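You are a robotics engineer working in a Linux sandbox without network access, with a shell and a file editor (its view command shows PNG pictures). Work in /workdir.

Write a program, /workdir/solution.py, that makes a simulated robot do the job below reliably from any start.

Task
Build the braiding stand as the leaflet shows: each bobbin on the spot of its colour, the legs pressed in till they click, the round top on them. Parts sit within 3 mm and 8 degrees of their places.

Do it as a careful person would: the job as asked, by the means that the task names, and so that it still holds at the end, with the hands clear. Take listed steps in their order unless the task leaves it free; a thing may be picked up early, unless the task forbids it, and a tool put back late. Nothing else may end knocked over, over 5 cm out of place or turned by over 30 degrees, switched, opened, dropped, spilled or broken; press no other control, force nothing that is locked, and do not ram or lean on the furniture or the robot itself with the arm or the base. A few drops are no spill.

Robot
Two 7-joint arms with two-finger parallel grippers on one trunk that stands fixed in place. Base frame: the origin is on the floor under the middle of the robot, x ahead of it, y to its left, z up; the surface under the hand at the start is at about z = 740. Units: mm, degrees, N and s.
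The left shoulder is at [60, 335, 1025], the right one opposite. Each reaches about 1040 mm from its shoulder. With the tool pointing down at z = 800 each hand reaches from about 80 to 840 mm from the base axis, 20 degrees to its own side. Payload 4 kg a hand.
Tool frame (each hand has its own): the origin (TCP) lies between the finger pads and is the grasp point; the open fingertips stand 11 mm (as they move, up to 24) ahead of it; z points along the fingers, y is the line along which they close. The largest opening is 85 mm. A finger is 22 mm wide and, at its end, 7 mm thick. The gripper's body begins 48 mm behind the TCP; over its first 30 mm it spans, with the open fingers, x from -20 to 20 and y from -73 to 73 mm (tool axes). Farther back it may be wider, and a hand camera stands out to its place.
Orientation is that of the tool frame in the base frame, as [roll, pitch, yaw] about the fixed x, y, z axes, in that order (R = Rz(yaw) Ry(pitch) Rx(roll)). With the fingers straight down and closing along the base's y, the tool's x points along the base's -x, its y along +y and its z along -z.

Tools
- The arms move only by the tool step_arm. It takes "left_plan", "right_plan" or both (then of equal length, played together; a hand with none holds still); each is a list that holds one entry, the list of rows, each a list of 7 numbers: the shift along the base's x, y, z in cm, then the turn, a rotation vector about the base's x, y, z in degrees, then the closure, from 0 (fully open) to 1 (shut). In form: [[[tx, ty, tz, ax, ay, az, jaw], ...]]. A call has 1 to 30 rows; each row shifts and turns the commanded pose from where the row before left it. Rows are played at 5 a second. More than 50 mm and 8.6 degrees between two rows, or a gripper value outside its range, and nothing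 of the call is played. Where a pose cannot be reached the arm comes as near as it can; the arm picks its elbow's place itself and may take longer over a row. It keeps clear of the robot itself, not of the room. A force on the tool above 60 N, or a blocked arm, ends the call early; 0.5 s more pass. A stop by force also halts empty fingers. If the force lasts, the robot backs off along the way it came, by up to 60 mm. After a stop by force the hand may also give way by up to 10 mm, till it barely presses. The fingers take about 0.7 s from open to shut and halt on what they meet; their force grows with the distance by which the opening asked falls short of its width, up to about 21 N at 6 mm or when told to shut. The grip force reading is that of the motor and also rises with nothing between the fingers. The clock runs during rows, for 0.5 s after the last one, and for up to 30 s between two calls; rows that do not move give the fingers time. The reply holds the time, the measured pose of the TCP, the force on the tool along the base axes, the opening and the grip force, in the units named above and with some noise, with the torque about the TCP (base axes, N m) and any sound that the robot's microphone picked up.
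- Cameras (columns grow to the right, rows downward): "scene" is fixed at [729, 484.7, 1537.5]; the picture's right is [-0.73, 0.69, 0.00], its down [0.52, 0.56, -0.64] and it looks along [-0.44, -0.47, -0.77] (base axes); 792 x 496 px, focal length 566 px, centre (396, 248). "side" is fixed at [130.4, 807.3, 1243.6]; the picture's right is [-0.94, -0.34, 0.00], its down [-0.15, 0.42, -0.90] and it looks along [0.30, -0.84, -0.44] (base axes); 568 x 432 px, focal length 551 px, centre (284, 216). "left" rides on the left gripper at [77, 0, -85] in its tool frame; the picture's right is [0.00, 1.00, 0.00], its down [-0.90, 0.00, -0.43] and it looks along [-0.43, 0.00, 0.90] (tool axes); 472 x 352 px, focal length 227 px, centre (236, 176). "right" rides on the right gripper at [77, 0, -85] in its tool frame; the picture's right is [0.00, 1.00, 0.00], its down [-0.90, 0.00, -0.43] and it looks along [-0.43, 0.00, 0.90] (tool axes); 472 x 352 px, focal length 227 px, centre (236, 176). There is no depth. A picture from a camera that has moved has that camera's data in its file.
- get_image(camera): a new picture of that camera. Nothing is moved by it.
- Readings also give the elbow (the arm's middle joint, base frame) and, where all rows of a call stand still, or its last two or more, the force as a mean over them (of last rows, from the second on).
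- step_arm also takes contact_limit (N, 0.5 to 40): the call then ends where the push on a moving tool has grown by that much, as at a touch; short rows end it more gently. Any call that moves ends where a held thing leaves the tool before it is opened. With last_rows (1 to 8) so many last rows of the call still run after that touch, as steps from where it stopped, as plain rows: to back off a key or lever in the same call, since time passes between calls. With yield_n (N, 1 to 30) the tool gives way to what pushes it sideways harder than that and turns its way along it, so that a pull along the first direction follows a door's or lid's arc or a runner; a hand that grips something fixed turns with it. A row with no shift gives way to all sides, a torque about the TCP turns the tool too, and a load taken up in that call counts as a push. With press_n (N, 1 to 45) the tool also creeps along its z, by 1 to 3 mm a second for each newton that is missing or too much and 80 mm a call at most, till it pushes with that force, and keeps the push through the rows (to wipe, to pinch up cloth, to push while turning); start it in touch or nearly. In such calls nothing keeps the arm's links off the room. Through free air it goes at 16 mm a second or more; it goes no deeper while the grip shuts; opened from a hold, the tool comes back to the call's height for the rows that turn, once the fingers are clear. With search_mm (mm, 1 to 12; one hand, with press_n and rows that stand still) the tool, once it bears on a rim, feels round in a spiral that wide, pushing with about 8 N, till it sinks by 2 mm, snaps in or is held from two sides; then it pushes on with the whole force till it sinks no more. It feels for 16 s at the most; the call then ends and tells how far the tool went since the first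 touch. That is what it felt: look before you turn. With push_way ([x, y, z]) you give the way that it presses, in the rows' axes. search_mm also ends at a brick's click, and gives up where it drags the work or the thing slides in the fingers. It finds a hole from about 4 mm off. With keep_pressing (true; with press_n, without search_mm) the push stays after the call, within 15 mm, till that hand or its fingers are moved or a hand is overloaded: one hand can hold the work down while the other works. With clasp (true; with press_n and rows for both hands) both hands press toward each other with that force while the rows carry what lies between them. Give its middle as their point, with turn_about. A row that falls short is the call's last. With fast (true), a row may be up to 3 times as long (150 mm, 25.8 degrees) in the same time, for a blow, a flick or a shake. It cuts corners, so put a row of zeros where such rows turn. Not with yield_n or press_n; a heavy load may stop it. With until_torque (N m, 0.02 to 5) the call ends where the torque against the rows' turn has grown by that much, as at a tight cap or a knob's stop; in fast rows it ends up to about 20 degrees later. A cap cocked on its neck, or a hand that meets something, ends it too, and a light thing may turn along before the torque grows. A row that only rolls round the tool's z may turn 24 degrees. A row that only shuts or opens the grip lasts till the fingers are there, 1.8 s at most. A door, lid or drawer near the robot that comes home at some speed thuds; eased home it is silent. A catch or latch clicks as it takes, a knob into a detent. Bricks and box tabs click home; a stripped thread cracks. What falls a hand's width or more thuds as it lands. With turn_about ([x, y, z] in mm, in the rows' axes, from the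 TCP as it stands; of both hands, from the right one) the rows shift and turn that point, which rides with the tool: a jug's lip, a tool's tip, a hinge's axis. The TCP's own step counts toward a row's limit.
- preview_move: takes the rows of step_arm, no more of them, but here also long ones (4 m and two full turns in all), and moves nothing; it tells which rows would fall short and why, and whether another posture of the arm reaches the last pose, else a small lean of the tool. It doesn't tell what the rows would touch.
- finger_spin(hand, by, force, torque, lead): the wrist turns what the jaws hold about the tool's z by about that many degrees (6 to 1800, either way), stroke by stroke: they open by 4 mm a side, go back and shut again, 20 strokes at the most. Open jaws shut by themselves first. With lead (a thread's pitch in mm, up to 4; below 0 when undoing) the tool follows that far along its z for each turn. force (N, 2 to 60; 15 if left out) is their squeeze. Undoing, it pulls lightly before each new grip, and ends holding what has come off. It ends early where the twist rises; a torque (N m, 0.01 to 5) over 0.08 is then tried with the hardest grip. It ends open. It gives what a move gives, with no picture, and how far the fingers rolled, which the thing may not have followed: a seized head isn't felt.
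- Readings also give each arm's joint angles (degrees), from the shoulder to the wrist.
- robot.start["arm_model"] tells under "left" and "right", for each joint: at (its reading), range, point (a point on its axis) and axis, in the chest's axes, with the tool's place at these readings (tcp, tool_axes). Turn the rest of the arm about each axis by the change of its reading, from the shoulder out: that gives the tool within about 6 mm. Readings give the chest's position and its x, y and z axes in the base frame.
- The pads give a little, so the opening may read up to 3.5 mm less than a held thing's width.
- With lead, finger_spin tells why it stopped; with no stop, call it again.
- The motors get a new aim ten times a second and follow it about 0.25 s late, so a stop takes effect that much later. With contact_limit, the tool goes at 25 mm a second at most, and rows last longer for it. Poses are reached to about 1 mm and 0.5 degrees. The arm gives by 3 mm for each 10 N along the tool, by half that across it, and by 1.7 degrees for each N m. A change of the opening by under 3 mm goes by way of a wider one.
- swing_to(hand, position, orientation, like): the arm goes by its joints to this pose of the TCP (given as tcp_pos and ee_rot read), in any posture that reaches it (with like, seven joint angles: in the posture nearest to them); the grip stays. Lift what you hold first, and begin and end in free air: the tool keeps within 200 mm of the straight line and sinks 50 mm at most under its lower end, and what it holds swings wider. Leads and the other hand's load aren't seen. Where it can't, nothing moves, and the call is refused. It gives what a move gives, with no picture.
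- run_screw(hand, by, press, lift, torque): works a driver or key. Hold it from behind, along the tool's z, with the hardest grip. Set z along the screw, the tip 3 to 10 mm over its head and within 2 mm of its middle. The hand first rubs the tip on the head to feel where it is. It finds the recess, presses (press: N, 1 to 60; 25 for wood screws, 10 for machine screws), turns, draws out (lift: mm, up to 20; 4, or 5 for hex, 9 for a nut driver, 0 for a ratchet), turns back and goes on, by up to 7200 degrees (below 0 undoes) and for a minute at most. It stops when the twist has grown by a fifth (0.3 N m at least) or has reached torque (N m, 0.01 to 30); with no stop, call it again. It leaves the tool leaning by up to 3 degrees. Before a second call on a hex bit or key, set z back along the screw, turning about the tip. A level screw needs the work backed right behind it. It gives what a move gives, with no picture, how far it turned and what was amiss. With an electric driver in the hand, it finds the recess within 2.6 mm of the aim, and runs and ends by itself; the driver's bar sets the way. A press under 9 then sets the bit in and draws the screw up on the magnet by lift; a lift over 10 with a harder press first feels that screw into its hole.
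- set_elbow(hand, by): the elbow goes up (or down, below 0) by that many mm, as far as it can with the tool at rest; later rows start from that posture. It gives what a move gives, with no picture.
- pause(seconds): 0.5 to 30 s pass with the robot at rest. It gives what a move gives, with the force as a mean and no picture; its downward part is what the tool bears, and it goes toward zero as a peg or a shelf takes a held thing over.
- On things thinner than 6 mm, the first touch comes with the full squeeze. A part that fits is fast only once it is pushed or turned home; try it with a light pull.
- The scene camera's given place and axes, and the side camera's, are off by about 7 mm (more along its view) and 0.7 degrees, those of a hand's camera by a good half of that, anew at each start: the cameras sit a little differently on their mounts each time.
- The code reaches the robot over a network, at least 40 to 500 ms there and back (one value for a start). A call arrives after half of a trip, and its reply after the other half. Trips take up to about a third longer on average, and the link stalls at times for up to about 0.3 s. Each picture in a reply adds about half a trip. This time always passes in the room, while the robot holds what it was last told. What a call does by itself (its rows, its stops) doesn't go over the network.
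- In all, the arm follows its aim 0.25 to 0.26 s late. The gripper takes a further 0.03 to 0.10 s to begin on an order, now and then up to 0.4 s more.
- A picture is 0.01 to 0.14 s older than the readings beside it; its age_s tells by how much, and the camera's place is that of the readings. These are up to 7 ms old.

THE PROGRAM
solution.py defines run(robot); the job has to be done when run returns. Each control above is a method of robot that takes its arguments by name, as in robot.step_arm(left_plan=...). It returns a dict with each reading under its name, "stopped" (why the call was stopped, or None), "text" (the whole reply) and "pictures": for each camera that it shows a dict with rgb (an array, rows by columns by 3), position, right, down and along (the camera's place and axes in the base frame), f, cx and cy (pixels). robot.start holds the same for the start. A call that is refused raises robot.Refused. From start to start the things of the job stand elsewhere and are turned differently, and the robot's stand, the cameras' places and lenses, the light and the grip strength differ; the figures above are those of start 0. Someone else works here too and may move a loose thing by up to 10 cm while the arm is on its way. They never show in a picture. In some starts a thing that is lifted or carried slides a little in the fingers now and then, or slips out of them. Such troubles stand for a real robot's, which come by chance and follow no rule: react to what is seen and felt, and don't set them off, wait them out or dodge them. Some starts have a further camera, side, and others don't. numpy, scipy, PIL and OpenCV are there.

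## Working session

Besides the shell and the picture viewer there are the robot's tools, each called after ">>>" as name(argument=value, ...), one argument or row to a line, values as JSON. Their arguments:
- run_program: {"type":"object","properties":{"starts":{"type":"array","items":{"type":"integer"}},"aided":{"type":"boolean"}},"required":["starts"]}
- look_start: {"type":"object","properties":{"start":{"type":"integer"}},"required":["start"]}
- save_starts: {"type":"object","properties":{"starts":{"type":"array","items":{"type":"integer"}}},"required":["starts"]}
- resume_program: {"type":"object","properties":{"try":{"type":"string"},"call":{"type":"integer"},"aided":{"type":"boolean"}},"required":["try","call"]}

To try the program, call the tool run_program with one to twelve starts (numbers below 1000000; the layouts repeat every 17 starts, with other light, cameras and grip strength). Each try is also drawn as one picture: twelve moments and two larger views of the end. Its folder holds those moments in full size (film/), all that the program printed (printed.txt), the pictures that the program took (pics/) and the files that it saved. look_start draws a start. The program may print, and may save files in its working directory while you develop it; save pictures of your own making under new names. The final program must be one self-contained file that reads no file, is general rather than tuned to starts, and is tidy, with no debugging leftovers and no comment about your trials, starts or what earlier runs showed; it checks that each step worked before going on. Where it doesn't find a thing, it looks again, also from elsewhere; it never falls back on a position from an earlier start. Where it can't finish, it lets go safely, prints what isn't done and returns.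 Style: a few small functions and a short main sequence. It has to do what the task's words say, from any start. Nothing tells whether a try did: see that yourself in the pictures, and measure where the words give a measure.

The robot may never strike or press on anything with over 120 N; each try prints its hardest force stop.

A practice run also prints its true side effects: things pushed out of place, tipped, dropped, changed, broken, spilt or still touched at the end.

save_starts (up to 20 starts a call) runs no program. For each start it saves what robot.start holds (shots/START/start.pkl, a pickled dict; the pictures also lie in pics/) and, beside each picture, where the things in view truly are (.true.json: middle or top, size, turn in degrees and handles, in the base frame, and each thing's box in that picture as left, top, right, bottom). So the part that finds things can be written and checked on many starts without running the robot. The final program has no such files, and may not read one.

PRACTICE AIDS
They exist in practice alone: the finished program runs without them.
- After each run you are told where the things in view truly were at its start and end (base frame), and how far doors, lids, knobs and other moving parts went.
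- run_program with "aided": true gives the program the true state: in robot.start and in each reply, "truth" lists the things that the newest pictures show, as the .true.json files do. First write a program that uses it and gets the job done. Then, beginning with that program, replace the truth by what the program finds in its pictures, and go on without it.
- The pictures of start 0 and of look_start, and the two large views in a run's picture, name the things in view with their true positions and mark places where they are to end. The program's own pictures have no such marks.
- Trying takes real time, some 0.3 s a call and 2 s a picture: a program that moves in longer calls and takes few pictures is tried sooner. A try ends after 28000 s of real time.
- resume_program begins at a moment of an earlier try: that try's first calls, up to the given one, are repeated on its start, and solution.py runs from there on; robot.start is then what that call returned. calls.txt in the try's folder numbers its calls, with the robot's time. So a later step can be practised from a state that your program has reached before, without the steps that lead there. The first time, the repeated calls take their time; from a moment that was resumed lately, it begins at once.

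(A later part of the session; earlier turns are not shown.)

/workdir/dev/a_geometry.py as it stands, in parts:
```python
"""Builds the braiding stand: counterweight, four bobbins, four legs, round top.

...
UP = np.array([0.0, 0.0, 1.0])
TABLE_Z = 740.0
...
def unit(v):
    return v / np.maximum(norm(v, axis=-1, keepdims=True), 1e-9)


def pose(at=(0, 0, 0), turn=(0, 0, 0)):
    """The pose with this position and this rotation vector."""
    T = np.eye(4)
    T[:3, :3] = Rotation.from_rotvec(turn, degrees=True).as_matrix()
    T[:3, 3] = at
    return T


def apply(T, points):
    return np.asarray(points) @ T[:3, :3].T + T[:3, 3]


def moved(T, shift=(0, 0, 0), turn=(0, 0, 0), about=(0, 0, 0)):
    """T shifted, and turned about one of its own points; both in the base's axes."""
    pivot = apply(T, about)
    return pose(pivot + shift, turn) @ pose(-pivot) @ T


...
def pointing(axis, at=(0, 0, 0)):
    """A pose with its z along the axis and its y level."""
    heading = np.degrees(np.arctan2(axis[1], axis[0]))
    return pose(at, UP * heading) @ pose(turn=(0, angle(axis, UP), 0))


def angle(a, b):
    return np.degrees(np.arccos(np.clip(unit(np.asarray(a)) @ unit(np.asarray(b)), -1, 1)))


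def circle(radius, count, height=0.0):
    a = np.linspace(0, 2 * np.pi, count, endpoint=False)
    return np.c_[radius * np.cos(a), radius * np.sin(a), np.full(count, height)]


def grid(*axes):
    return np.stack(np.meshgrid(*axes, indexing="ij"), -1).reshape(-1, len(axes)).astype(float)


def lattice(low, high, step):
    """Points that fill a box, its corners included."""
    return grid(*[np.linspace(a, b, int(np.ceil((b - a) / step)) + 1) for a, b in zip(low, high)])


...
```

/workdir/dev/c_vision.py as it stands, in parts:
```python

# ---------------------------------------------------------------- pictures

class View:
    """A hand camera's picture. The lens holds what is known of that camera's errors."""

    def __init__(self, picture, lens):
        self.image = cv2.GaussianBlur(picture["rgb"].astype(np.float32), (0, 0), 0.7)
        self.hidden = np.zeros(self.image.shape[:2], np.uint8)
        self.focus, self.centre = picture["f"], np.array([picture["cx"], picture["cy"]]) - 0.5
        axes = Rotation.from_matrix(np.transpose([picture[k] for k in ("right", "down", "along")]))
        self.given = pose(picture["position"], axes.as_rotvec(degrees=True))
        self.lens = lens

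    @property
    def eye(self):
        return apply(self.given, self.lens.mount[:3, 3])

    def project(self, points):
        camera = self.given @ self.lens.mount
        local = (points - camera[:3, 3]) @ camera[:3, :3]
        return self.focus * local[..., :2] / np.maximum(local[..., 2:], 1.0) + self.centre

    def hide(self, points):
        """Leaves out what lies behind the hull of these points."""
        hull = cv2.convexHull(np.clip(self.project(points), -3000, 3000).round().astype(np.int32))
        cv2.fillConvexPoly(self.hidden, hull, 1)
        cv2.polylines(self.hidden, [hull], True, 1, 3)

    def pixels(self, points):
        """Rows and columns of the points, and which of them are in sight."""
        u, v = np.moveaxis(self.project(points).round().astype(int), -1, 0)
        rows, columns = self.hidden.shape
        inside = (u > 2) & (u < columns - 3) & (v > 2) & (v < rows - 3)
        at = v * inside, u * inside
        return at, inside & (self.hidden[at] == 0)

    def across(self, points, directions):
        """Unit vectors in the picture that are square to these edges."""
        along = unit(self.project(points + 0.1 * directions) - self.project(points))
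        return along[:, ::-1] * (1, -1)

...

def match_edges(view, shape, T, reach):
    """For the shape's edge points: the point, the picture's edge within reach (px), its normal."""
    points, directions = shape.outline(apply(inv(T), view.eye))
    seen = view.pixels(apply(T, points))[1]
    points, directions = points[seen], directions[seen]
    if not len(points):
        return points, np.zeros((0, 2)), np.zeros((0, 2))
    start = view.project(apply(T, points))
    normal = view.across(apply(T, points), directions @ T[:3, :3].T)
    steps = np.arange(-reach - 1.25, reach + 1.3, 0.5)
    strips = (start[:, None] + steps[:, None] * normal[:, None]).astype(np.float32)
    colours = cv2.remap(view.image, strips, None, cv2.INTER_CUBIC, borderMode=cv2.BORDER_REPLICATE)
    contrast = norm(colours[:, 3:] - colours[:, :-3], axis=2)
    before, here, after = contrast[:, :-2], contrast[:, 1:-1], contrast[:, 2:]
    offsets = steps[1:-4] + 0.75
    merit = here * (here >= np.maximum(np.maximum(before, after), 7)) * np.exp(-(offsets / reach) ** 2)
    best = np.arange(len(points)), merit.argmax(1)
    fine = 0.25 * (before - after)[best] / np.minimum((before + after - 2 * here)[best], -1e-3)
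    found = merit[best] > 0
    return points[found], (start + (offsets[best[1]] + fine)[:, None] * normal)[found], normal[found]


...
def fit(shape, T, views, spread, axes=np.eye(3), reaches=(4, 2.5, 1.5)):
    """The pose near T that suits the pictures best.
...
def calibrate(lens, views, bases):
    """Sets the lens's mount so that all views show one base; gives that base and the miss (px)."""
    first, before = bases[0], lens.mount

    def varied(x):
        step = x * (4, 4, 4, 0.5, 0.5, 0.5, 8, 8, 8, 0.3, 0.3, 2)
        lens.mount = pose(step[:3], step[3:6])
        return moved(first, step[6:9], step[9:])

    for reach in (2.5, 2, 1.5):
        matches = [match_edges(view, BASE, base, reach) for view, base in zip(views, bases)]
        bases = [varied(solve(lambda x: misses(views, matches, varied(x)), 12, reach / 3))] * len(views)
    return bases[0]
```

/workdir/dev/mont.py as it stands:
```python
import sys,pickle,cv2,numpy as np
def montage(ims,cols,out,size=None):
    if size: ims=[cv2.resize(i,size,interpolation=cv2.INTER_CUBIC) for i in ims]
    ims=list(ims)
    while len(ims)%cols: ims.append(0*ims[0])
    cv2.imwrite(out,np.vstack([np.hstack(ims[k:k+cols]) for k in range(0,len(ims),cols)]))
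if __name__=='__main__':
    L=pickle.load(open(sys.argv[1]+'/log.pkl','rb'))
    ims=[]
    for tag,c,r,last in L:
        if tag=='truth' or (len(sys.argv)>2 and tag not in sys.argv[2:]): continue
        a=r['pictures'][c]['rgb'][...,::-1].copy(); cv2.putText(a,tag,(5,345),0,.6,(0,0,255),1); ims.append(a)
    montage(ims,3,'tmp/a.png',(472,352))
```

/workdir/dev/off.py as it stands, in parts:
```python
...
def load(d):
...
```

View /workdir/tmp/a.png

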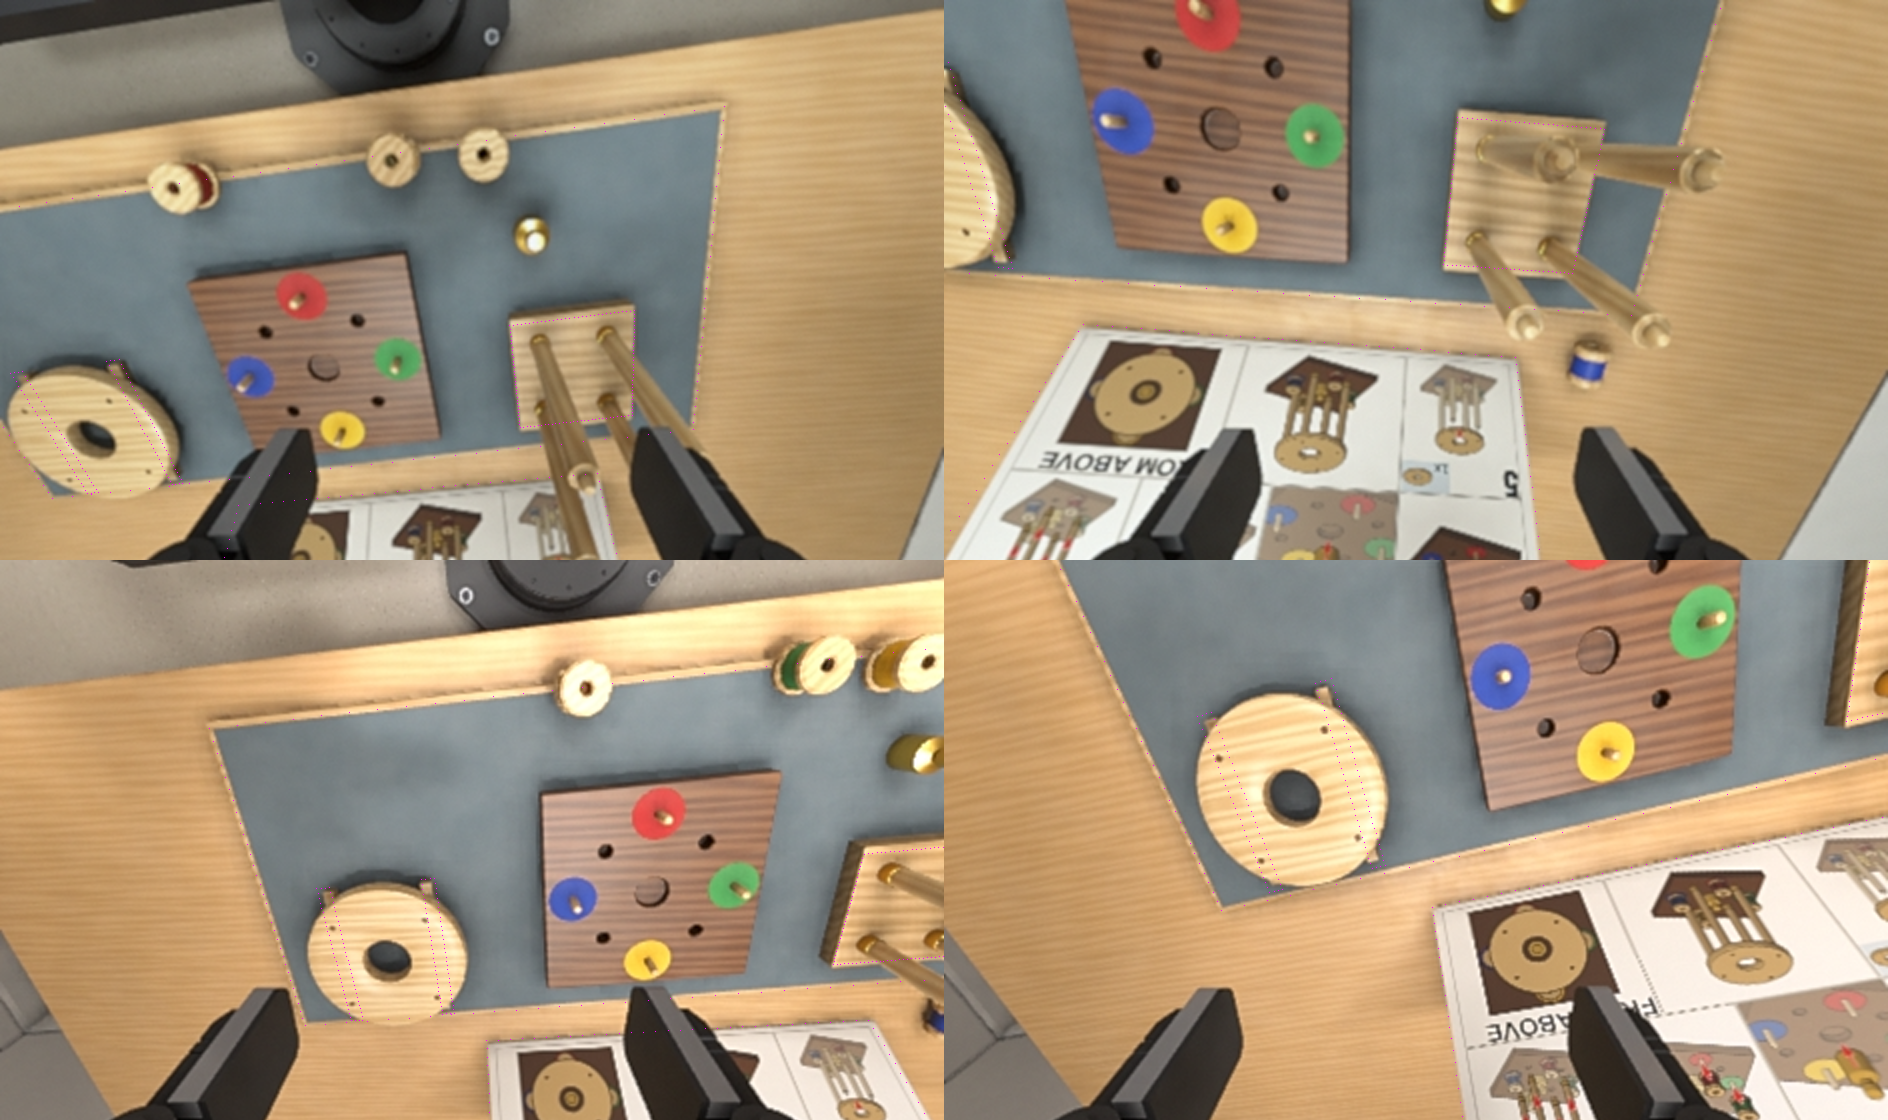

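```bash
cd /workdir && python - <<'E'
import re
a=open('dev/a_geometry.py').read()
a=a.replace('''def lattice(low, high, step):
    """Points that fill a box, its corners included."""
    return grid(*[np.linspace(a, b, int(np.ceil((b - a) / step)) + 1) for a, b in zip(low, high)])
''','''def box(low, high, step=1e6):
    """The corners of a box; with a step, points that fill it."""
    return grid(*[np.linspace(a, b, int(np.ceil((b - a) / step)) + 1) for a, b in zip(low, high)])


def draw_heights(canvas, blocks, to_pixels):
    """Paints the hull of each block of points with the height of its top, the highest last."""
    for block in sorted(blocks, key=lambda points: points[:, 2].max()):
        hull = cv2.convexHull(np.clip(to_pixels(block), -3000, 3000).round().astype(np.int32))
        cv2.fillConvexPoly(canvas, hull, float(block[:, 2].max()))
    return canvas
''').replace('''def moved(''','''def spun(T, degrees):
    """T turned about its own z."""
    return T @ pose(turn=UP * degrees)


def raised(T, height):
    return pose(UP * height) @ T


def moved(''')
open('dev/a_geometry.py','w').write(a)
E
cat > dev/b_shapes.py <<'E'


# ---------------------------------------------------------------- shapes

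@dataclass(eq=False)
class Shape:
    """What a thing looks like, in its own frame: origin in the middle of its foot, z up."""
    profile: list = ()      # (height, radius) of a turned thing
    rings: list = ()        # round edges: (x, y, height, radius)
    lines: list = ()        # straight edges: (from, to)
    paint: list = ()        # (colour, points on the surface)
    blocks: list = ()       # sets of points whose hulls hold the thing
    symmetry: float = 360   # it looks the same when turned by this much

    @cached_property
    def hull(self):
        return np.vstack(self.blocks)

    @cached_property
    def middle(self):
        return UP * self.hull[:, 2].max() / 2

    @cached_property
    def fixed_edges(self):
        pieces = [line(a, b) for a, b in self.lines]
        for *centre, radius in self.rings:
            spokes = circle(1, int(np.clip(2 * radius, 14, 72)))
            pieces.append(np.c_[centre + radius * spokes, np.cross(UP, spokes)])
        return np.vstack(pieces)

    def outline(self, eye):
        """Points on the edges that are seen from the eye, and the edges' directions there."""
        pieces = [self.fixed_edges]
        for (low, radius), (high, upper_radius) in zip(self.profile, self.profile[1:]):
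            if radius == upper_radius and high - low > 4 and norm(eye[:2]) > 1.2 * radius:
                aside = np.arccos(radius / norm(eye[:2]))
                for a in np.arctan2(eye[1], eye[0]) + np.array([-aside, aside]):
                    x, y = radius * np.cos(a), radius * np.sin(a)
                    pieces.append(line((x, y, low + 1), (x, y, high - 1)))
        edges = np.vstack(pieces)
        edges = edges[self.shows(edges[:, :3], eye)]
        return edges[:, :3], edges[:, 3:]

    def shows(self, points, eye):
        """Which of the points the thing doesn't hide itself."""
        if not self.profile:
            return np.ones(len(points), bool)
        ray = points[:, None] + unit(eye - points)[:, None] * np.geomspace(1.5, 60, 18)[:, None]
        radius = np.interp(ray[..., 2], *np.transpose(self.profile), left=0, right=0)
        return (np.hypot(ray[..., 0], ray[..., 1]) > radius - 0.1).all(1)


def line(a, b):
    """Points along a straight edge, with its direction."""
    way = np.subtract(b, a, dtype=float)
    points = np.linspace(a, b, int(np.clip(norm(way) / 3, 2, 32)))
    return np.c_[points, np.tile(unit(way), (len(points), 1))]


def rectangle(low, high):
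    """The edges of a rectangle that has two of them along y."""
    corners = [low, (low[0], high[1], low[2]), high, (high[0], low[1], high[2])]
    return list(zip(corners, corners[1:] + corners[:1]))


def skin(radius, *heights):
    return np.vstack([circle(radius, 16, height) for height in heights])


def rims(*rings):
    return [(0, 0, height, radius) for height, radius in rings]


def bobbin_shape(colour):
    return Shape(profile=[(0, 17), (1, 18), (6, 18), (7, 17), (7.01, 15.5), (30.99, 15.5), (31, 17),
                          (32, 18), (37, 18), (38, 17)],
                 rings=rims((0.3, 17.6), (7, 15.8), (31, 17.6), (37.7, 17.6), (0, 5), (38, 5)),
                 paint=[(colour, skin(15.5, 10, 16, 22, 28))], blocks=[skin(18, 0, 38)], symmetry=0)


WEIGHT = Shape(profile=[(0, 13), (1, 14), (26, 14), (32, 5), (36, 5), (37, 8), (47, 8), (48, 7)],
               rings=rims((0.4, 13.7), (26, 14), (47.6, 7.7)),
               paint=[("yellow", np.vstack([skin(14, 4, 13, 22), skin(8, 42)]))],
               blocks=[skin(14, 0, 30), skin(8, 30, 48)], symmetry=0)
LEG = Shape(profile=[(0, 6), (14, 6), (14.01, 9), (192, 9), (192.01, 4), (200, 4), (204, 2)],
            rings=rims((14, 9), (192, 9)),
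            paint=[("yellow", skin(9, 17, 21)), ("wood", skin(9, 60, 120, 180))],
            blocks=[skin(9, low, low + 34) for low in range(0, 204, 34)], symmetry=0)

BASE_TOP, PEG_TOP = 20, 42
SPOTS = {"red": (-70, 0), "green": (0, 70), "yellow": (70, 0), "blue": (0, -70)}
HOLES = list(product((-42, 42), repeat=2))
BASE = Shape(rings=[(*at, BASE_TOP, 21.5) for at in SPOTS.values()]
             + [(*at, BASE_TOP, 6.8) for at in HOLES] + rims((BASE_TOP, 15.3)),
             paint=[(colour, circle(14, 8, BASE_TOP) + (*at, 0)) for colour, at in SPOTS.items()],
             blocks=[box((-95, -95, 0), (95, 95, BASE_TOP))]
             + [skin(4, BASE_TOP, PEG_TOP) + (*at, 0) for at in SPOTS.values()])
TOP = Shape(profile=[(0, 75), (18, 75)],
            rings=rims((0, 75), (18, 74.5), (18, 22.8)) + [(*at, 18, 3) for at in HOLES],
            paint=[("wood", np.vstack([circle(35, 8, 18), circle(68, 16, 18)]))],
            blocks=[circle(75, 32, 0), circle(75, 32, 18)], symmetry=90)

MAT_TOP = 12
RACK = [(x, y, 18) for y in (200, 260) for x in (20, 90)]
BOARD = Shape(lines=rectangle((-151, -356, MAT_TOP), (151, 356, MAT_TOP))
              + rectangle((0, 175, 32), (110, 285, 32)),
              paint=[("mat", grid([-140, -60, 140], np.linspace(-345, 345, 10), [MAT_TOP]))],
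              blocks=[box((-155, -360, 0), (155, 360, MAT_TOP)), box((0, 175, 0), (110, 285, 32))]
              + [box((-10, y - 6, 0), (140, y + 6, 24)) for y in (-293, -197)])
LEAFLET = Shape(lines=rectangle((0, -210, 0), (135, 210, 265)),
                paint=[("white", grid([3], np.linspace(-200, 200, 20), [6]))],
                blocks=[box((0.51 * low, -210, low), (195, 210, low + 19)) for low in range(0, 265, 19)])
E
python - <<'E'
b=open('/workdir/dev/b_shapes.py').read()
b=b.replace("blocks=[circle(75, 32, 0), circle(75, 32, 18)]","blocks=[skin(76, 0, 18)]")
open('/workdir/dev/b_shapes.py','w').write(b)
c=open('/workdir/dev/c_vision.py').read()
rest=c[c.index('def match_edges'):]
head='''

# ---------------------------------------------------------------- pictures

COLOURS = {"red": ((-25, 18), (0.5, 1)), "yellow": ((30, 65), (0.54, 1)), "green": ((80, 165), (0.32, 1)),
           "blue": ((210, 260), (0.4, 1)), "wood": ((22, 55), (0.17, 0.54)), "mat": ((160, 235), (0.07, 0.4)),
           "white": ((-60, 300), (0, 0.17))}       # ranges of hue and saturation


@dataclass
class Lens:
    """A camera's errors: where it sits in its given frame, and its colour cast."""
    mount: np.ndarray = field(default_factory=pose)
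    cast: np.ndarray = field(default_factory=lambda: np.ones(3))


class View:
    """A hand camera's picture; hand holds the blocks of the hand that took it."""

    def __init__(self, picture, lens, hand):
        self.image = cv2.GaussianBlur(picture["rgb"].astype(np.float32), (0, 0), 0.7)
        self.focus, self.centre = picture["f"], np.array([picture["cx"], picture["cy"]]) - 0.5
        axes = Rotation.from_matrix(np.transpose([picture[k] for k in ("right", "down", "along")]))
        self.given = pose(picture["position"], axes.as_rotvec(degrees=True))
        self.lens, self.hand = lens, hand
        self.prepare([])

    def prepare(self, blocks):
        """Sorts the pixels by colour, and notes up to which height the hand or the blocks hide things."""
        blank = np.zeros(self.image.shape[:2], np.float32)
        cover = draw_heights(blank.copy(), blocks, self.project)
        cover[draw_heights(blank, self.hand, self.project) > 0] = np.inf
        self.cover = cv2.dilate(cover, np.ones((3, 3)))
        hue, saturation, _ = cv2.split(cv2.cvtColor(np.float32(self.image / self.lens.cast), cv2.COLOR_RGB2HSV))
        hue = (hue + 60) % 360 - 60
        self.coloured = {name: (hue >= h0) & (hue < h1) & (saturation >= s0) & (saturation <= s1)
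                         for name, ((h0, h1), (s0, s1)) in COLOURS.items()}

    @cached_property
    def edge_distance(self):
        """For eight directions, each pixel's distance from the nearest edge of that direction."""
        slopes = [cv2.Sobel(32 * np.sqrt(self.image), -1, *order) for order in ((1, 0), (0, 1))]
        strongest = np.hypot(*slopes).argmax(2)[..., None]
        dx, dy = [np.take_along_axis(slope, strongest, 2)[..., 0] for slope in slopes]
        edge = cv2.Canny(np.int16(dx), np.int16(dy), 30, 55, L2gradient=True) > 0
        way = np.arctan2(dy, dx) * 8 / np.pi
        return np.array([cv2.distanceTransform(np.uint8(~edge | (abs((way - k + 4) % 8 - 4) > 1)),
                                               cv2.DIST_L2, 3) for k in range(8)])

    @property
    def eye(self):
        return apply(self.given, self.lens.mount[:3, 3])

    def project(self, points):
        camera = self.given @ self.lens.mount
        local = (points - camera[:3, 3]) @ camera[:3, :3]
        return self.focus * local[..., :2] / np.maximum(local[..., 2:], 1.0) + self.centre

    def pixels(self, points):
        """Rows and columns of the points, and which of them are in sight."""
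        u, v = np.moveaxis(self.project(points).round().astype(int), -1, 0)
        rows, columns = self.cover.shape
        inside = (u > 2) & (u < columns - 3) & (v > 2) & (v < rows - 3)
        at = v * inside, u * inside
        return at, inside & (points[..., 2] > self.cover[at] - 4)

    def across(self, points, directions):
        """Unit vectors in the picture that are square to these edges."""
        along = unit(self.project(points + 0.1 * directions) - self.project(points))
        return along[:, ::-1] * (1, -1)


'''
rest=rest.replace("first, before = bases[0], lens.mount","first = bases[0]").replace("gives that base and the miss (px).","gives that base's pose.")
tail='''

def likeness(shape, T, views, shifts=np.zeros((1, 3)), slack=0.0):
    """For each shift of T, how well the pictures show the shape's edges and paint there: 0 to 1."""
    edges, paint = np.zeros((2, 2, len(shifts)))
    for view in views:
        eye = apply(inv(T), view.eye)
        points, directions = (array[::2 if slack else 1] for array in shape.outline(eye))
        normal = view.across(apply(T, points), directions @ T[:3, :3].T)
        way = np.round(np.arctan2(normal[:, 1], normal[:, 0]) * 8 / np.pi).astype(int) % 8
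        at, seen = view.pixels(apply(T, points) + shifts[:, None])
        tolerance = 1 + (slack + 0.2) * view.focus / norm(eye - shape.middle)
        near = np.clip(1.5 - view.edge_distance[(way, *at)] / tolerance, 0, 1)
        edges += (near * seen).sum(1), seen.sum(1)
        for colour, points in shape.paint:
            at, seen = view.pixels(apply(T, points[shape.shows(points, eye)]) + shifts[:, None])
            paint += (view.coloured[colour][at] & seen).sum(1), seen.sum(1)
    return edges[0] / (edges[1] + 10) * np.sqrt((paint[0] + 0.5) / (paint[1] + 1))


def search(shape, views, guesses, extent, step, spread, axes=np.eye(3)):
    """The best pose within the extent (mm along the axes) of any of the guesses, and its likeness."""
    shifts = box(np.negative(extent), extent, step) @ axes.T
    scores = [likeness(shape, T, views, shifts, step / 2) for T in guesses]
    ranked = sorted(zip(scores, guesses), key=lambda pair: -pair[0].max())
    fits = [fit(shape, moved(T, shifts[score.argmax()]), views, spread, axes) for score, T in ranked[:5]]
    return max(((T, likeness(shape, T, views)[0]) for T in fits), key=lambda pair: pair[1])


def patches(colour, views, count=6):
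    """The places just over the table at which the pictures agree best on this colour."""
    places = box((150, -650, TABLE_Z + 28), (850, 650, TABLE_Z + 28), 5)
    votes, voters = np.zeros((2, len(places)))
    for view in views:
        at, seen = view.pixels(places)
        votes += seen * np.sqrt(cv2.blur(np.float32(view.coloured[colour]), (11, 11)).clip(0)[at])
        voters += seen
    votes /= voters + 1
    found = []
    while len(found) < count and votes.max() > 0.05:
        found.append(places[votes.argmax()])
        votes[norm(places - found[-1], axis=1) < 30] = 0
    return found
'''
open('/workdir/dev/c_vision.py','w').write(head+rest.rstrip('\n')+'\n'+tail)
E
cat > dev/d_hand.py <<'E'


# ---------------------------------------------------------------- the hand and the arm

def hand_boxes(width):
    """The boxes (low and high corner, tool frame) that hold a hand opened this wide."""
    tip = np.interp(width, (0, 36, 51, 70, 85), (24, 22, 20, 16, 11))
    finger = [((-11, 0, tip - 14), (11, 9, tip)), ((-11, 0, tip - 37), (11, 13, tip - 14)),
              ((-18, 0, -48), (18, 32, tip - 37))]
    fingers = [np.sort(np.add(corners, (0, width / 2, 0)) * (1, side, 1), 0)
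               for corners in finger for side in (1, -1)]
    return fingers + [((-20, -70, -90), (20, 70, -48)), ((-56, -20, -125), (100, 20, -80)),
                      ((-45, -48, -175), (82, 48, -122)), ((-40, -40, -360), (40, 40, -88))]


def hand_points(width):
    return np.vstack([box(low, high, 14 if low[2] > -50 else 21) for low, high in hand_boxes(width)])
E
cat > dev/t_find.py <<'E'
exec(open('/workdir/dev/off.py').read())
cal=pickle.load(open('tmp/cal.pkl','rb'))
def tool(r,h): return pose(r[h+'_tcp_pos'],Rotation.from_euler('xyz',r[h+'_ee_rot'],degrees=True).as_rotvec(degrees=True))
def views(d):
    L,T,P=load(d); lens={h:Lens(cal[d,h][0]) for h in P}; V={h:[] for h in P}
    for n,kw,o in L:
        if n=='get_image':
            h=kw['camera']; V[h].append(View(o['pictures'][h],lens[h],[apply(tool(last,h),box(*b)) for b in hand_boxes(85)[:7]]))
        else: last=o
    for h in P:
        B=cal[d,h][1]
        s=sum(np.median(np.vstack([v.image[v.pixels(apply(B,p))[0]] for v in V[h][:5]]),0) for c,p in BASE.paint if c!='yellow')/(1.05,1,1.08)
        lens[h].cast=s/s.mean()
        for v in V[h]: v.prepare([])
    return T,V
if __name__=='__main__':
    T,V=views('runs/006_start8'); ims=[]
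    pal={'red':(0,0,255),'yellow':(0,255,255),'green':(0,200,0),'blue':(255,0,0),'wood':(100,150,200),'mat':(120,100,60),'white':(255,255,255)}
    for v in (V['left'][7],V['left'][8],V['right'][5]):
        a=v.image[...,::-1].astype(np.uint8).copy(); a[np.isinf(v.cover)]//=2; a[np.isinf(v.cover),2]+=100
        b=0*a
        for c in pal: b[v.coloured[c]]=pal[c]
        e=cv2.cvtColor(np.uint8(v.edge_distance.min(0)==0)*255,cv2.COLOR_GRAY2BGR)
        ims+=[a,b,e]
    montage(ims,3,'tmp/a.png')
E
python dev/t_find.py
```

```text
(no output)
```

View /workdir/tmp/a.png

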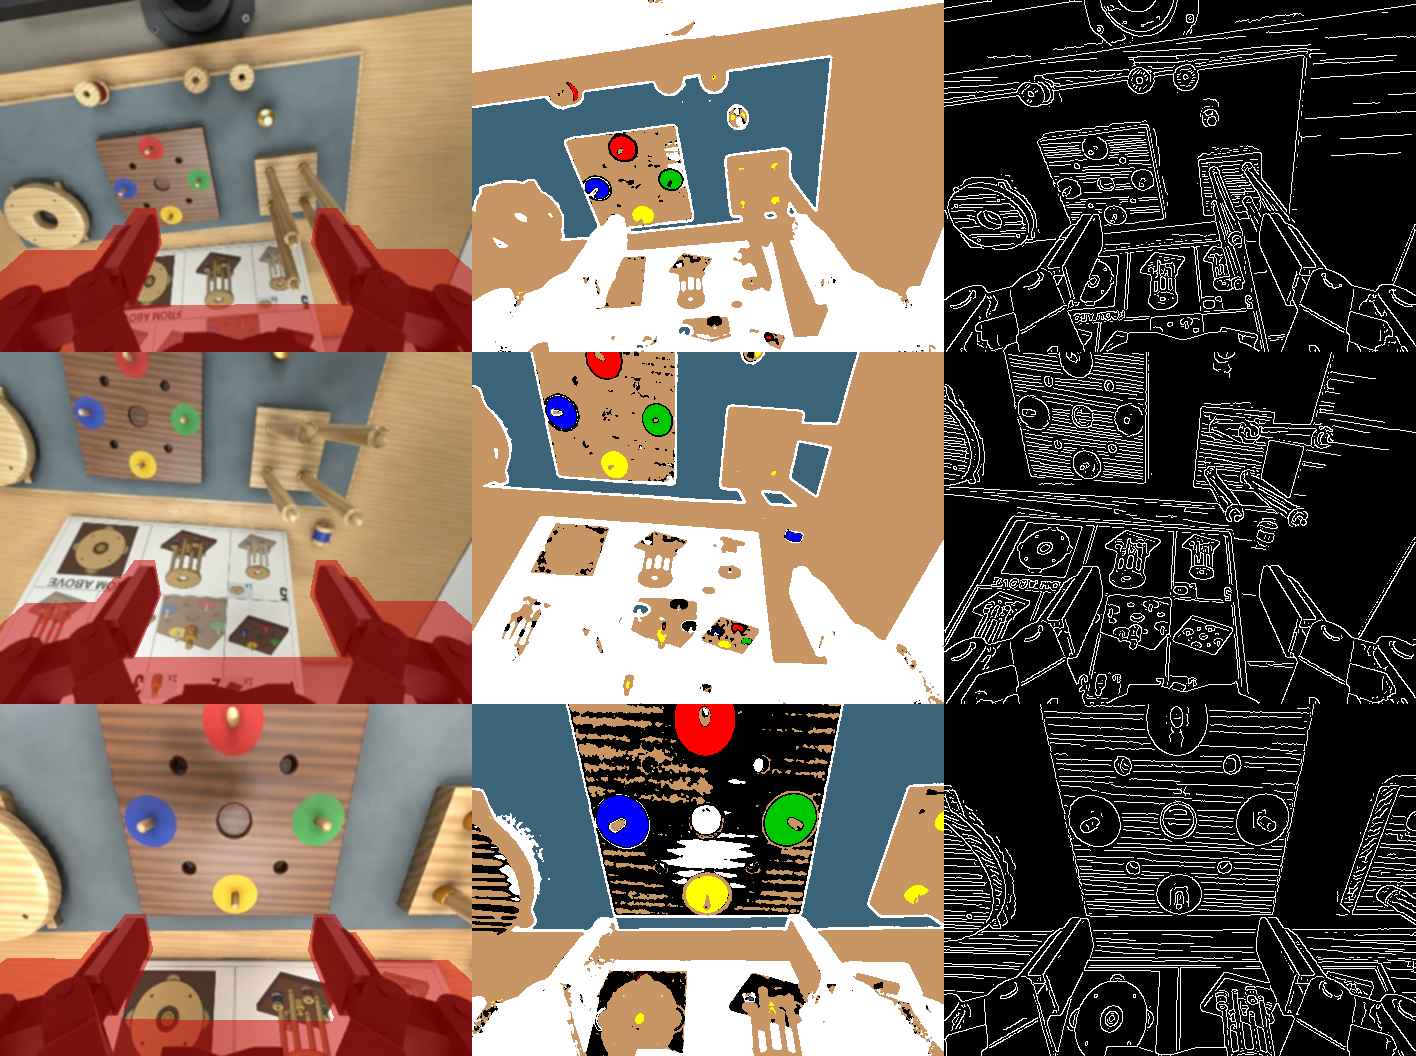

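```bash
cd /workdir && sed -i 's/"wood": ((22, 55), (0.17, 0.54))/"wood": ((22, 75), (0.1, 0.54))/' dev/c_vision.py && cat > dev/e_scene.py <<'E'


# ---------------------------------------------------------------- what stands where

FLAT, FREE = (8, 8, 3, 0.1, 0.1, 3), (6, 6, 5, 8, 8, 8)     # how far a fit may move a thing
SEEN = 0.45                                                 # the least likeness of a thing that is there


@dataclass(eq=False)
class Thing:
    name: str
    shape: Shape
    pose: np.ndarray = None     # None while it isn't known
    seat: np.ndarray = None     # where it is to end, in the frame of the stand's base
    done: bool = False


class Relief:
    """The heights of what stands on the table."""

    def __init__(self, blocks, floor=TABLE_Z):
        self.heights = {0: draw_heights(np.full((1000, 700), floor, np.float32), blocks, self.cells)}

    @staticmethod
    def cells(points):
        return np.clip((points[..., :2] + (300, 1000)) / 2, 0, (699, 999))

    def under(self, points, margin=0):
        """The greatest height within the margin of each point."""
        if margin not in self.heights:
            disc = cv2.getStructuringElement(cv2.MORPH_ELLIPSE, (margin + 1, margin + 1))
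            self.heights[margin] = cv2.dilate(self.heights[0], disc)
        column, row = np.moveaxis(self.cells(points).round().astype(int), -1, 0)
        return self.heights[margin][row, column]

    def overlap(self, poses, body, margin):
        """How deep the body's points reach into the relief at each of the poses."""
        points = body @ poses[:, :3, :3].transpose(0, 2, 1) + poses[:, None, :3, 3]
        return (self.under(points, margin) - points[..., 2]).max(1)


class Scene:
    def __init__(self):
        self.base, self.board = Thing("base", BASE), Thing("board", BOARD)
        self.leaflet = Thing("leaflet", LEAFLET)
        self.weight = Thing("counterweight", WEIGHT, seat=pose(UP * 12))
        self.bobbins = [Thing(f"{colour} bobbin", bobbin_shape(colour), seat=pose((*at, BASE_TOP)))
                        for colour, at in SPOTS.items()]
        self.legs = [Thing(f"leg {n}", LEG) for n in range(1, 5)]
        self.top = Thing("round top", TOP, seat=pose(UP * 198))
        self.parts = [self.weight, *self.bobbins, *self.legs, self.top]
        self.things = [self.base, self.board, self.leaflet, self.top, *self.legs, *self.bobbins, self.weight]

    def blocks(self, *without):
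        return [apply(thing.pose, block) for thing in self.things
                if thing.pose is not None and thing not in without for block in thing.shape.blocks]

    def move(self, thing, T):
        """Notes where a thing is; what has been built goes with the base."""
        thing.pose = T
        for part in self.parts:
            if part.done and thing is self.base:
                part.pose = T @ part.seat

    def prepare(self, views, thing):
        blocks = self.blocks(thing, self.board)
        for view in views:
            view.prepare(blocks)

    def confirm(self, thing, views, extent=9):
        """Looks for a thing where it was thought to be, and tells whether it is there."""
        self.prepare(views, thing)
        turns = range(-45, 45, 3) if thing is self.top else [0]
        T, score = search(thing.shape, views, [spun(thing.pose, turn) for turn in turns],
                          (extent, extent, 3), 3, FREE if thing in self.parts else FLAT)
        self.last = score
        if score > SEEN:
            self.move(thing, T)
        return score > SEEN

    def find(self, thing, views):
        """Looks for a thing wherever it may be, and tells whether it was found."""
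        self.prepare(views, thing)
        for guesses, extent, step in self.hunches(thing, views):
            if guesses:
                T, score = search(thing.shape, views, guesses, (*extent, 0), step,
                                  FREE if thing in self.parts else FLAT)
                self.last = score
                if score > SEEN:
                    self.move(thing, T)
                    return True
        return False

    def hunches(self, thing, views):
        """Poses at which to seek a thing, the likeliest kind first; how far round them; in which steps."""
        if thing is self.base:
            yield [pose((*place[:2], TABLE_Z + MAT_TOP), UP * turn) @ pose((70, 0, 0))
                   for place in patches("red", views) for turn in range(0, 360, 9)], (12, 12), 6
        elif thing is self.board:
            yield [spun(raised(self.base.pose, -MAT_TOP), turn) for turn in range(-35, 36, 5)], (140, 140), 12
        elif thing is self.leaflet:
            yield [pose((680, 0, TABLE_Z), UP * turn) for turn in range(-35, 36, 5)], (220, 300), 16
        elif thing is self.top:
            yield [raised(self.board.pose, height) for height in (24, MAT_TOP)], (160, 360), 9
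        else:
            if thing in self.legs:
                yield [self.board.pose @ pose(hole) for hole in RACK], (4, 4), 4
            yield self.rests(thing.shape, views), (12, 12), 4

    def rests(self, shape, views):
        """The ways in which a small part can stand or lie where its colour shows."""
        colour, painted = shape.paint[0]
        radius, height = shape.hull[:, 0].max(), painted[:, 2].mean()
        ground = Relief(self.blocks(*self.parts, self.leaflet))
        poses = []
        for place in patches(colour, views):
            for level in np.unique(ground.under(place + circle(15, 6))):
                poses.append(pose((*place[:2], level)))
                poses += [pointing(way, (*place[:2], level + radius) - height * way)
                          for way in circle(1, 72 if shape is LEG else 18)]
        return poses
E
cat > dev/t_find2.py <<'E'
exec(open('/workdir/dev/t_find.py').read().split("if __name__")[0])
for d in [f'runs/006_start{n}' for n in sys.argv[1:]]:
    T,V=views(d); S=Scene(); VV=[V[h][i] for h in V for i in (0,1,2,3,4,7,8,9,10)]
    out=[]
    for th in S.things:
        t=time.time(); ok=S.find(th,VV); t=time.time()-t
        if not ok: out.append(f'!!{th.name} {S.last:.2f}'); continue
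        c=apply(th.pose,th.shape.middle)
        if th is S.leaflet: c=apply(th.pose,(97,0,133))
        if th is S.board: c=apply(th.pose,(0,0,16))
        key=th.name.split()[0]
        tt=min((x for k,x in T.items() if key in k),key=lambda x:norm(c-x['centre']))
        e=norm(c-tt['centre']); tilt=angle(th.pose[:3,2],UP)
        out.append(f"{'**' if e>4 else ''}{key[:4]} {S.last:.2f} e{e:.0f}"+(f" t{tilt:.0f}/{tt['tilt']}" if max(tilt,tt['tilt'])>3 else '')+(f' ({t:.0f}s)' if t>3 else ''))
    print(d[9:],' | '.join(out),flush=True)
E
export OMP_NUM_THREADS=1 OPENBLAS_NUM_THREADS=1; (python dev/t_find2.py 1 2 3 5 8 9 > tmp/o1 2>&1 & python dev/t_find2.py 10 11 12 14 15 16 > tmp/o2 2>&1; wait); cat tmp/o1 tmp/o2
```

```text
start1 base 0.82 e1 (4s) | boar 0.56 e3 | **leaf 0.79 e4 | roun 0.73 e2 | leg 0.56 e1 | leg 0.58 e1 | leg 0.55 e1 | leg 0.58 e2 | red 0.45 e3 t87/90 | gree 0.53 e1 t6/0 | yell 0.47 e1 (4s) | !!blue bobbin 0.25 | !!counterweight 0.40
start2 base 0.81 e1 (5s) | boar 0.55 e3 (3s) | **leaf 0.60 e10 | roun 0.66 e3 | leg 0.62 e1 | leg 0.60 e2 | leg 0.58 e2 | leg 0.58 e2 | red 0.52 e1 t6/0 | gree 0.51 e0 t4/0 | yell 0.55 e1 t5/0 | !!blue bobbin 0.33 | !!counterweight 0.40
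start3 base 0.79 e1 (4s) | boar 0.57 e3 | **leaf 0.75 e5 | roun 0.67 e3 | leg 0.64 e1 | leg 0.62 e1 | leg 0.58 e1 | leg 0.60 e1 | !!red bobbin 0.42 | !!green bobbin 0.37 | yell 0.52 e1 t3/0 (3s) | !!blue bobbin 0.25 | !!counterweight 0.38
start5 base 0.83 e1 (6s) | boar 0.57 e4 | **leaf 0.79 e4 | roun 0.73 e3 | leg 0.62 e1 | leg 0.63 e1 | leg 0.58 e1 | leg 0.59 e1 | !!red bobbin 0.38 | gree 0.50 e1 t5/0 (5s) | yell 0.54 e1 (5s) | !!blue bobbin 0.23 | !!counterweight 0.37
start8 base 0.77 e1 | boar 0.53 e4 | **leaf 0.76 e4 | roun 0.71 e2 | leg 0.54 e1 | leg 0.53 e1 | leg 0.50 e1 | leg 0.54 e1 | !!red bobbin 0.37 | !!green bobbin 0.35 | !!yellow bobbin 0.42 | !!blue bobbin 0.27 | !!counterweight 0.30
start9 base 0.83 e1 (3s) | boar 0.53 e3 | **leaf 0.67 e5 | roun 0.73 e3 | leg 0.60 e1 | leg 0.61 e0 | leg 0.56 e1 | leg 0.60 e1 | red 0.53 e0 t6/0 | gree 0.52 e1 t7/0 | yell 0.50 e1 t92/90 (4s) | !!blue bobbin 0.37 | !!counterweight 0.43
start10 base 0.77 e1 (5s) | boar 0.50 e2 | **leaf 0.64 e7 | roun 0.66 e2 | leg 0.61 e2 | leg 0.61 e2 | leg 0.57 e2 | leg 0.58 e2 | red 0.56 e1 t7/0 | !!green bobbin 0.44 | yell 0.48 e2 (4s) | !!blue bobbin 0.33 | !!counterweight 0.31
start11 base 0.82 e1 (5s) | boar 0.53 e3 | **leaf 0.59 e9 | roun 0.72 e3 | leg 0.61 e1 | leg 0.61 e1 | leg 0.56 e1 | leg 0.62 e1 | red 0.51 e2 t7/0 | !!green bobbin 0.41 | yell 0.48 e1 t4/0 (4s) | !!blue bobbin 0.37 | coun 0.47 e0
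start12 base 0.82 e1 | boar 0.57 e4 | **leaf 0.78 e4 | roun 0.71 e4 | leg 0.61 e1 | leg 0.62 e1 | leg 0.56 e1 | leg 0.60 e1 | red 0.49 e2 t6/0 (3s) | gree 0.47 e3 t5/0 | yell 0.54 e2 t4/0 (4s) | !!blue bobbin 0.39 | !!counterweight 0.37
start14 base 0.75 e0 (4s) | boar 0.54 e3 | **leaf 0.46 e13 | roun 0.69 e3 | leg 0.55 e2 | leg 0.57 e2 | leg 0.52 e2 | leg 0.53 e2 | !!red bobbin 0.41 | !!green bobbin 0.42 | yell 0.49 e2 t5/0 (6s) | !!blue bobbin 0.26 | coun 0.46 e3 (4s)
start15 base 0.72 e2 (5s) | boar 0.49 e3 | **leaf 0.64 e5 | roun 0.69 e3 | leg 0.52 e1 | leg 0.53 e1 | leg 0.51 e1 | leg 0.49 e1 | !!red bobbin 0.43 | !!green bobbin 0.31 | !!yellow bobbin 0.41 | !!blue bobbin 0.27 | !!counterweight 0.37
start16 base 0.75 e1 (3s) | boar 0.51 e3 | **leaf 0.63 e4 | **roun 0.54 e5 | leg 0.56 e2 | leg 0.54 e2 | leg 0.53 e1 | leg 0.52 e1 | !!red bobbin 0.32 | !!green bobbin 0.34 | !!yellow bobbin 0.45 | !!blue bobbin 0.33 | !!counterweight 0.34
```

```bash
cd /workdir && cat > dev/t_find3.py <<'E'
exec(open('/workdir/dev/t_find.py').read().split("if __name__")[0])
H={}; C={}
for n in (1,3,8,10,12,15,16):
    d=f'runs/006_start{n}'
    T,V=views(d); VV=[V[h][i] for h in V for i in (0,1,2,3,4,7,8,9,10)]
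    for k,t in T.items():
        if t['tilt']>1 or not any(s in k for s in('bobbin','weight','round','leg')): continue
        sh=bobbin_shape(k.split()[0]) if 'bobbin' in k else WEIGHT if 'weight' in k else TOP if 'round' in k else LEG
        key='bob' if 'bobbin' in k else k[:9]
        P=fit(sh,pose((*t['centre'][:2],t['foot_top_z'][0])),VV,(3,3,1,.1,.1,.1))
        for v in VV:
            eye=apply(inv(P),v.eye); p,dr=sh.outline(eye); w=apply(P,p)
            if not len(p): continue
            nn=v.across(w,dr); way=np.round(np.arctan2(nn[:,1],nn[:,0])*8/np.pi).astype(int)%8
            at,seen=v.pixels(w); near=np.clip(1.5-v.edge_distance[(way,*at)]/1.1,0,1)
            for q,dd,s,x in zip(p,dr,seen,near):
                if s: H.setdefault((key,'line' if abs(dd[2])>.5 else round(q[2],1),round(norm(q[:2]))),[]).append(x)
            col,pts=sh.paint[0]; pts=pts[sh.shows(pts,eye)]; at,seen=v.pixels(apply(P,pts))
            C.setdefault(k[:9],[]).append(np.c_[v.image[at][seen]/v.lens.cast])
for k in sorted(H,key=str): print(k,len(H[k]),np.mean(H[k]).round(2))
for k,x in C.items():
    x=np.vstack(x).astype(np.float32); hsv=cv2.cvtColor(x[None]/255,cv2.COLOR_RGB2HSV)[0]; hsv[:,0]=(hsv[:,0]+60)%360-60
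    print(f'{k:12s}',len(x),'H',np.percentile(hsv[:,0],[10,25,50,75,90]).round(),'S',np.percentile(hsv[:,1],[10,25,50,75,90]),'V',np.percentile(hsv[:,2],[10,50,90]))
E
python dev/t_find3.py
cat > tmp/m.py <<'E'
exec(open('/workdir/dev/off.py').read())
ims=[]
for d,tags in (('runs/007_start0',('whand','bhand','bhover')),('runs/005_start14',None)):
    L=pickle.load(open(d+'/log.pkl','rb'))
    print([(i,t) for i,(t,*_) in enumerate(L)])
    for i,(tag,c,r,last) in enumerate(L):
        if tags and tag in tags: ims.append(r['pictures'][c]['rgb'][90:300,130:340,::-1])
montage(ims[:3],3,'tmp/a.png',(630,630))
E
python tmp/m.py
```

```text
('bob', 'line', 15) 340 0.5
('bob', 'line', 16) 950 0.49
('bob', 'line', 18) 1715 0.62
('bob', np.float64(0.3), 18) 2557 0.53
('bob', np.float64(31.0), 18) 2398 0.6
('bob', np.float64(37.7), 18) 7191 0.59
('bob', np.float64(38.0), 5) 2851 0.55
('bob', np.float64(7.0), 16) 3587 0.57
('brass cou', 'line', 14) 1082 0.6
('brass cou', 'line', 8) 278 0.43
('brass cou', np.float64(0.4), 14) 838 0.8
('brass cou', np.float64(26.0), 14) 1775 0.71
('brass cou', np.float64(47.6), 8) 1042 0.63
('round bra', 'line', 75) 864 0.74
('round bra', np.float64(0.0), 75) 2818 0.68
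('round bra', np.float64(18.0), 23) 3732 0.67
('round bra', np.float64(18.0), 56) 330 0.54
('round bra', np.float64(18.0), 57) 988 0.58
('round bra', np.float64(18.0), 58) 658 0.56
('round bra', np.float64(18.0), 59) 331 0.54
('round bra', np.float64(18.0), 60) 662 0.54
('round bra', np.float64(18.0), 61) 332 0.47
('round bra', np.float64(18.0), 62) 1325 0.54
('round bra', np.float64(18.0), 74) 5987 0.75
('round bra', np.float64(18.0), 75) 73 0.74
('stand leg', 'line', 4) 623 0.39
('stand leg', 'line', 6) 982 0.11
('stand leg', 'line', 9) 16624 0.67
('stand leg', np.float64(14.0), 9) 3163 0.69
('stand leg', np.float64(192.0), 9) 2615 0.51
round bra    2007 H [38. 39. 40. 41. 45.] S [0.24 0.28 0.32 0.34 0.35] V [0.7  0.82 0.92]
blue silk    1309 H [ -1.  28.  36. 233. 254.] S [0.12 0.18 0.29 0.41 0.55] V [0.21 0.34 0.58]
yellow si    1642 H [36. 38. 40. 42. 44.] S [0.36 0.43 0.55 0.71 0.8 ] V [0.37 0.48 0.62]
green sil    1151 H [ 42.  49.  67.  94. 120.] S [0.27 0.33 0.38 0.44 0.49] V [0.23 0.35 0.52]
brass cou    2604 H [ 42.  46.  51.  62. 110.] S [0.09 0.19 0.39 0.55 0.64] V [0.25 0.34 0.54]
stand leg    5482 H [35. 36. 37. 38. 40.] S [0.4  0.44 0.54 0.68 0.77] V [0.35 0.46 0.6 ]
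red silk     1052 H [ 5. 10. 20. 28. 34.] S [0.33 0.4  0.51 0.67 0.73] V [0.32 0.42 0.58]
[(0, 'wpre'), (1, 'whand'), (2, 'wside'), (3, 'whover'), (4, 'truth'), (5, 'bside'), (6, 'bunder'), (7, 'bhand'), (8, 'bhover'), (9, 'truth'), (10, 'truth'), (11, 'lside'), (12, 'lhover'), (13, 'lhover'), (14, 'lhover'), (15, 'lhover'), (16, 'truth'), (17, 'truth'), (18, 'pin'), (19, 'truth'), (20, 'truth'), (21, 'truth'), (22, 'truth')]
[(0, 'base'), (1, 'base'), (2, 'base'), (3, 'base'), (4, 'base'), (5, 'base'), (6, 'weight'), (7, 'weight'), (8, 'bob'), (9, 'bob'), (10, 'bob'), (11, 'hand'), (12, 'hand'), (13, 'hand')]
```

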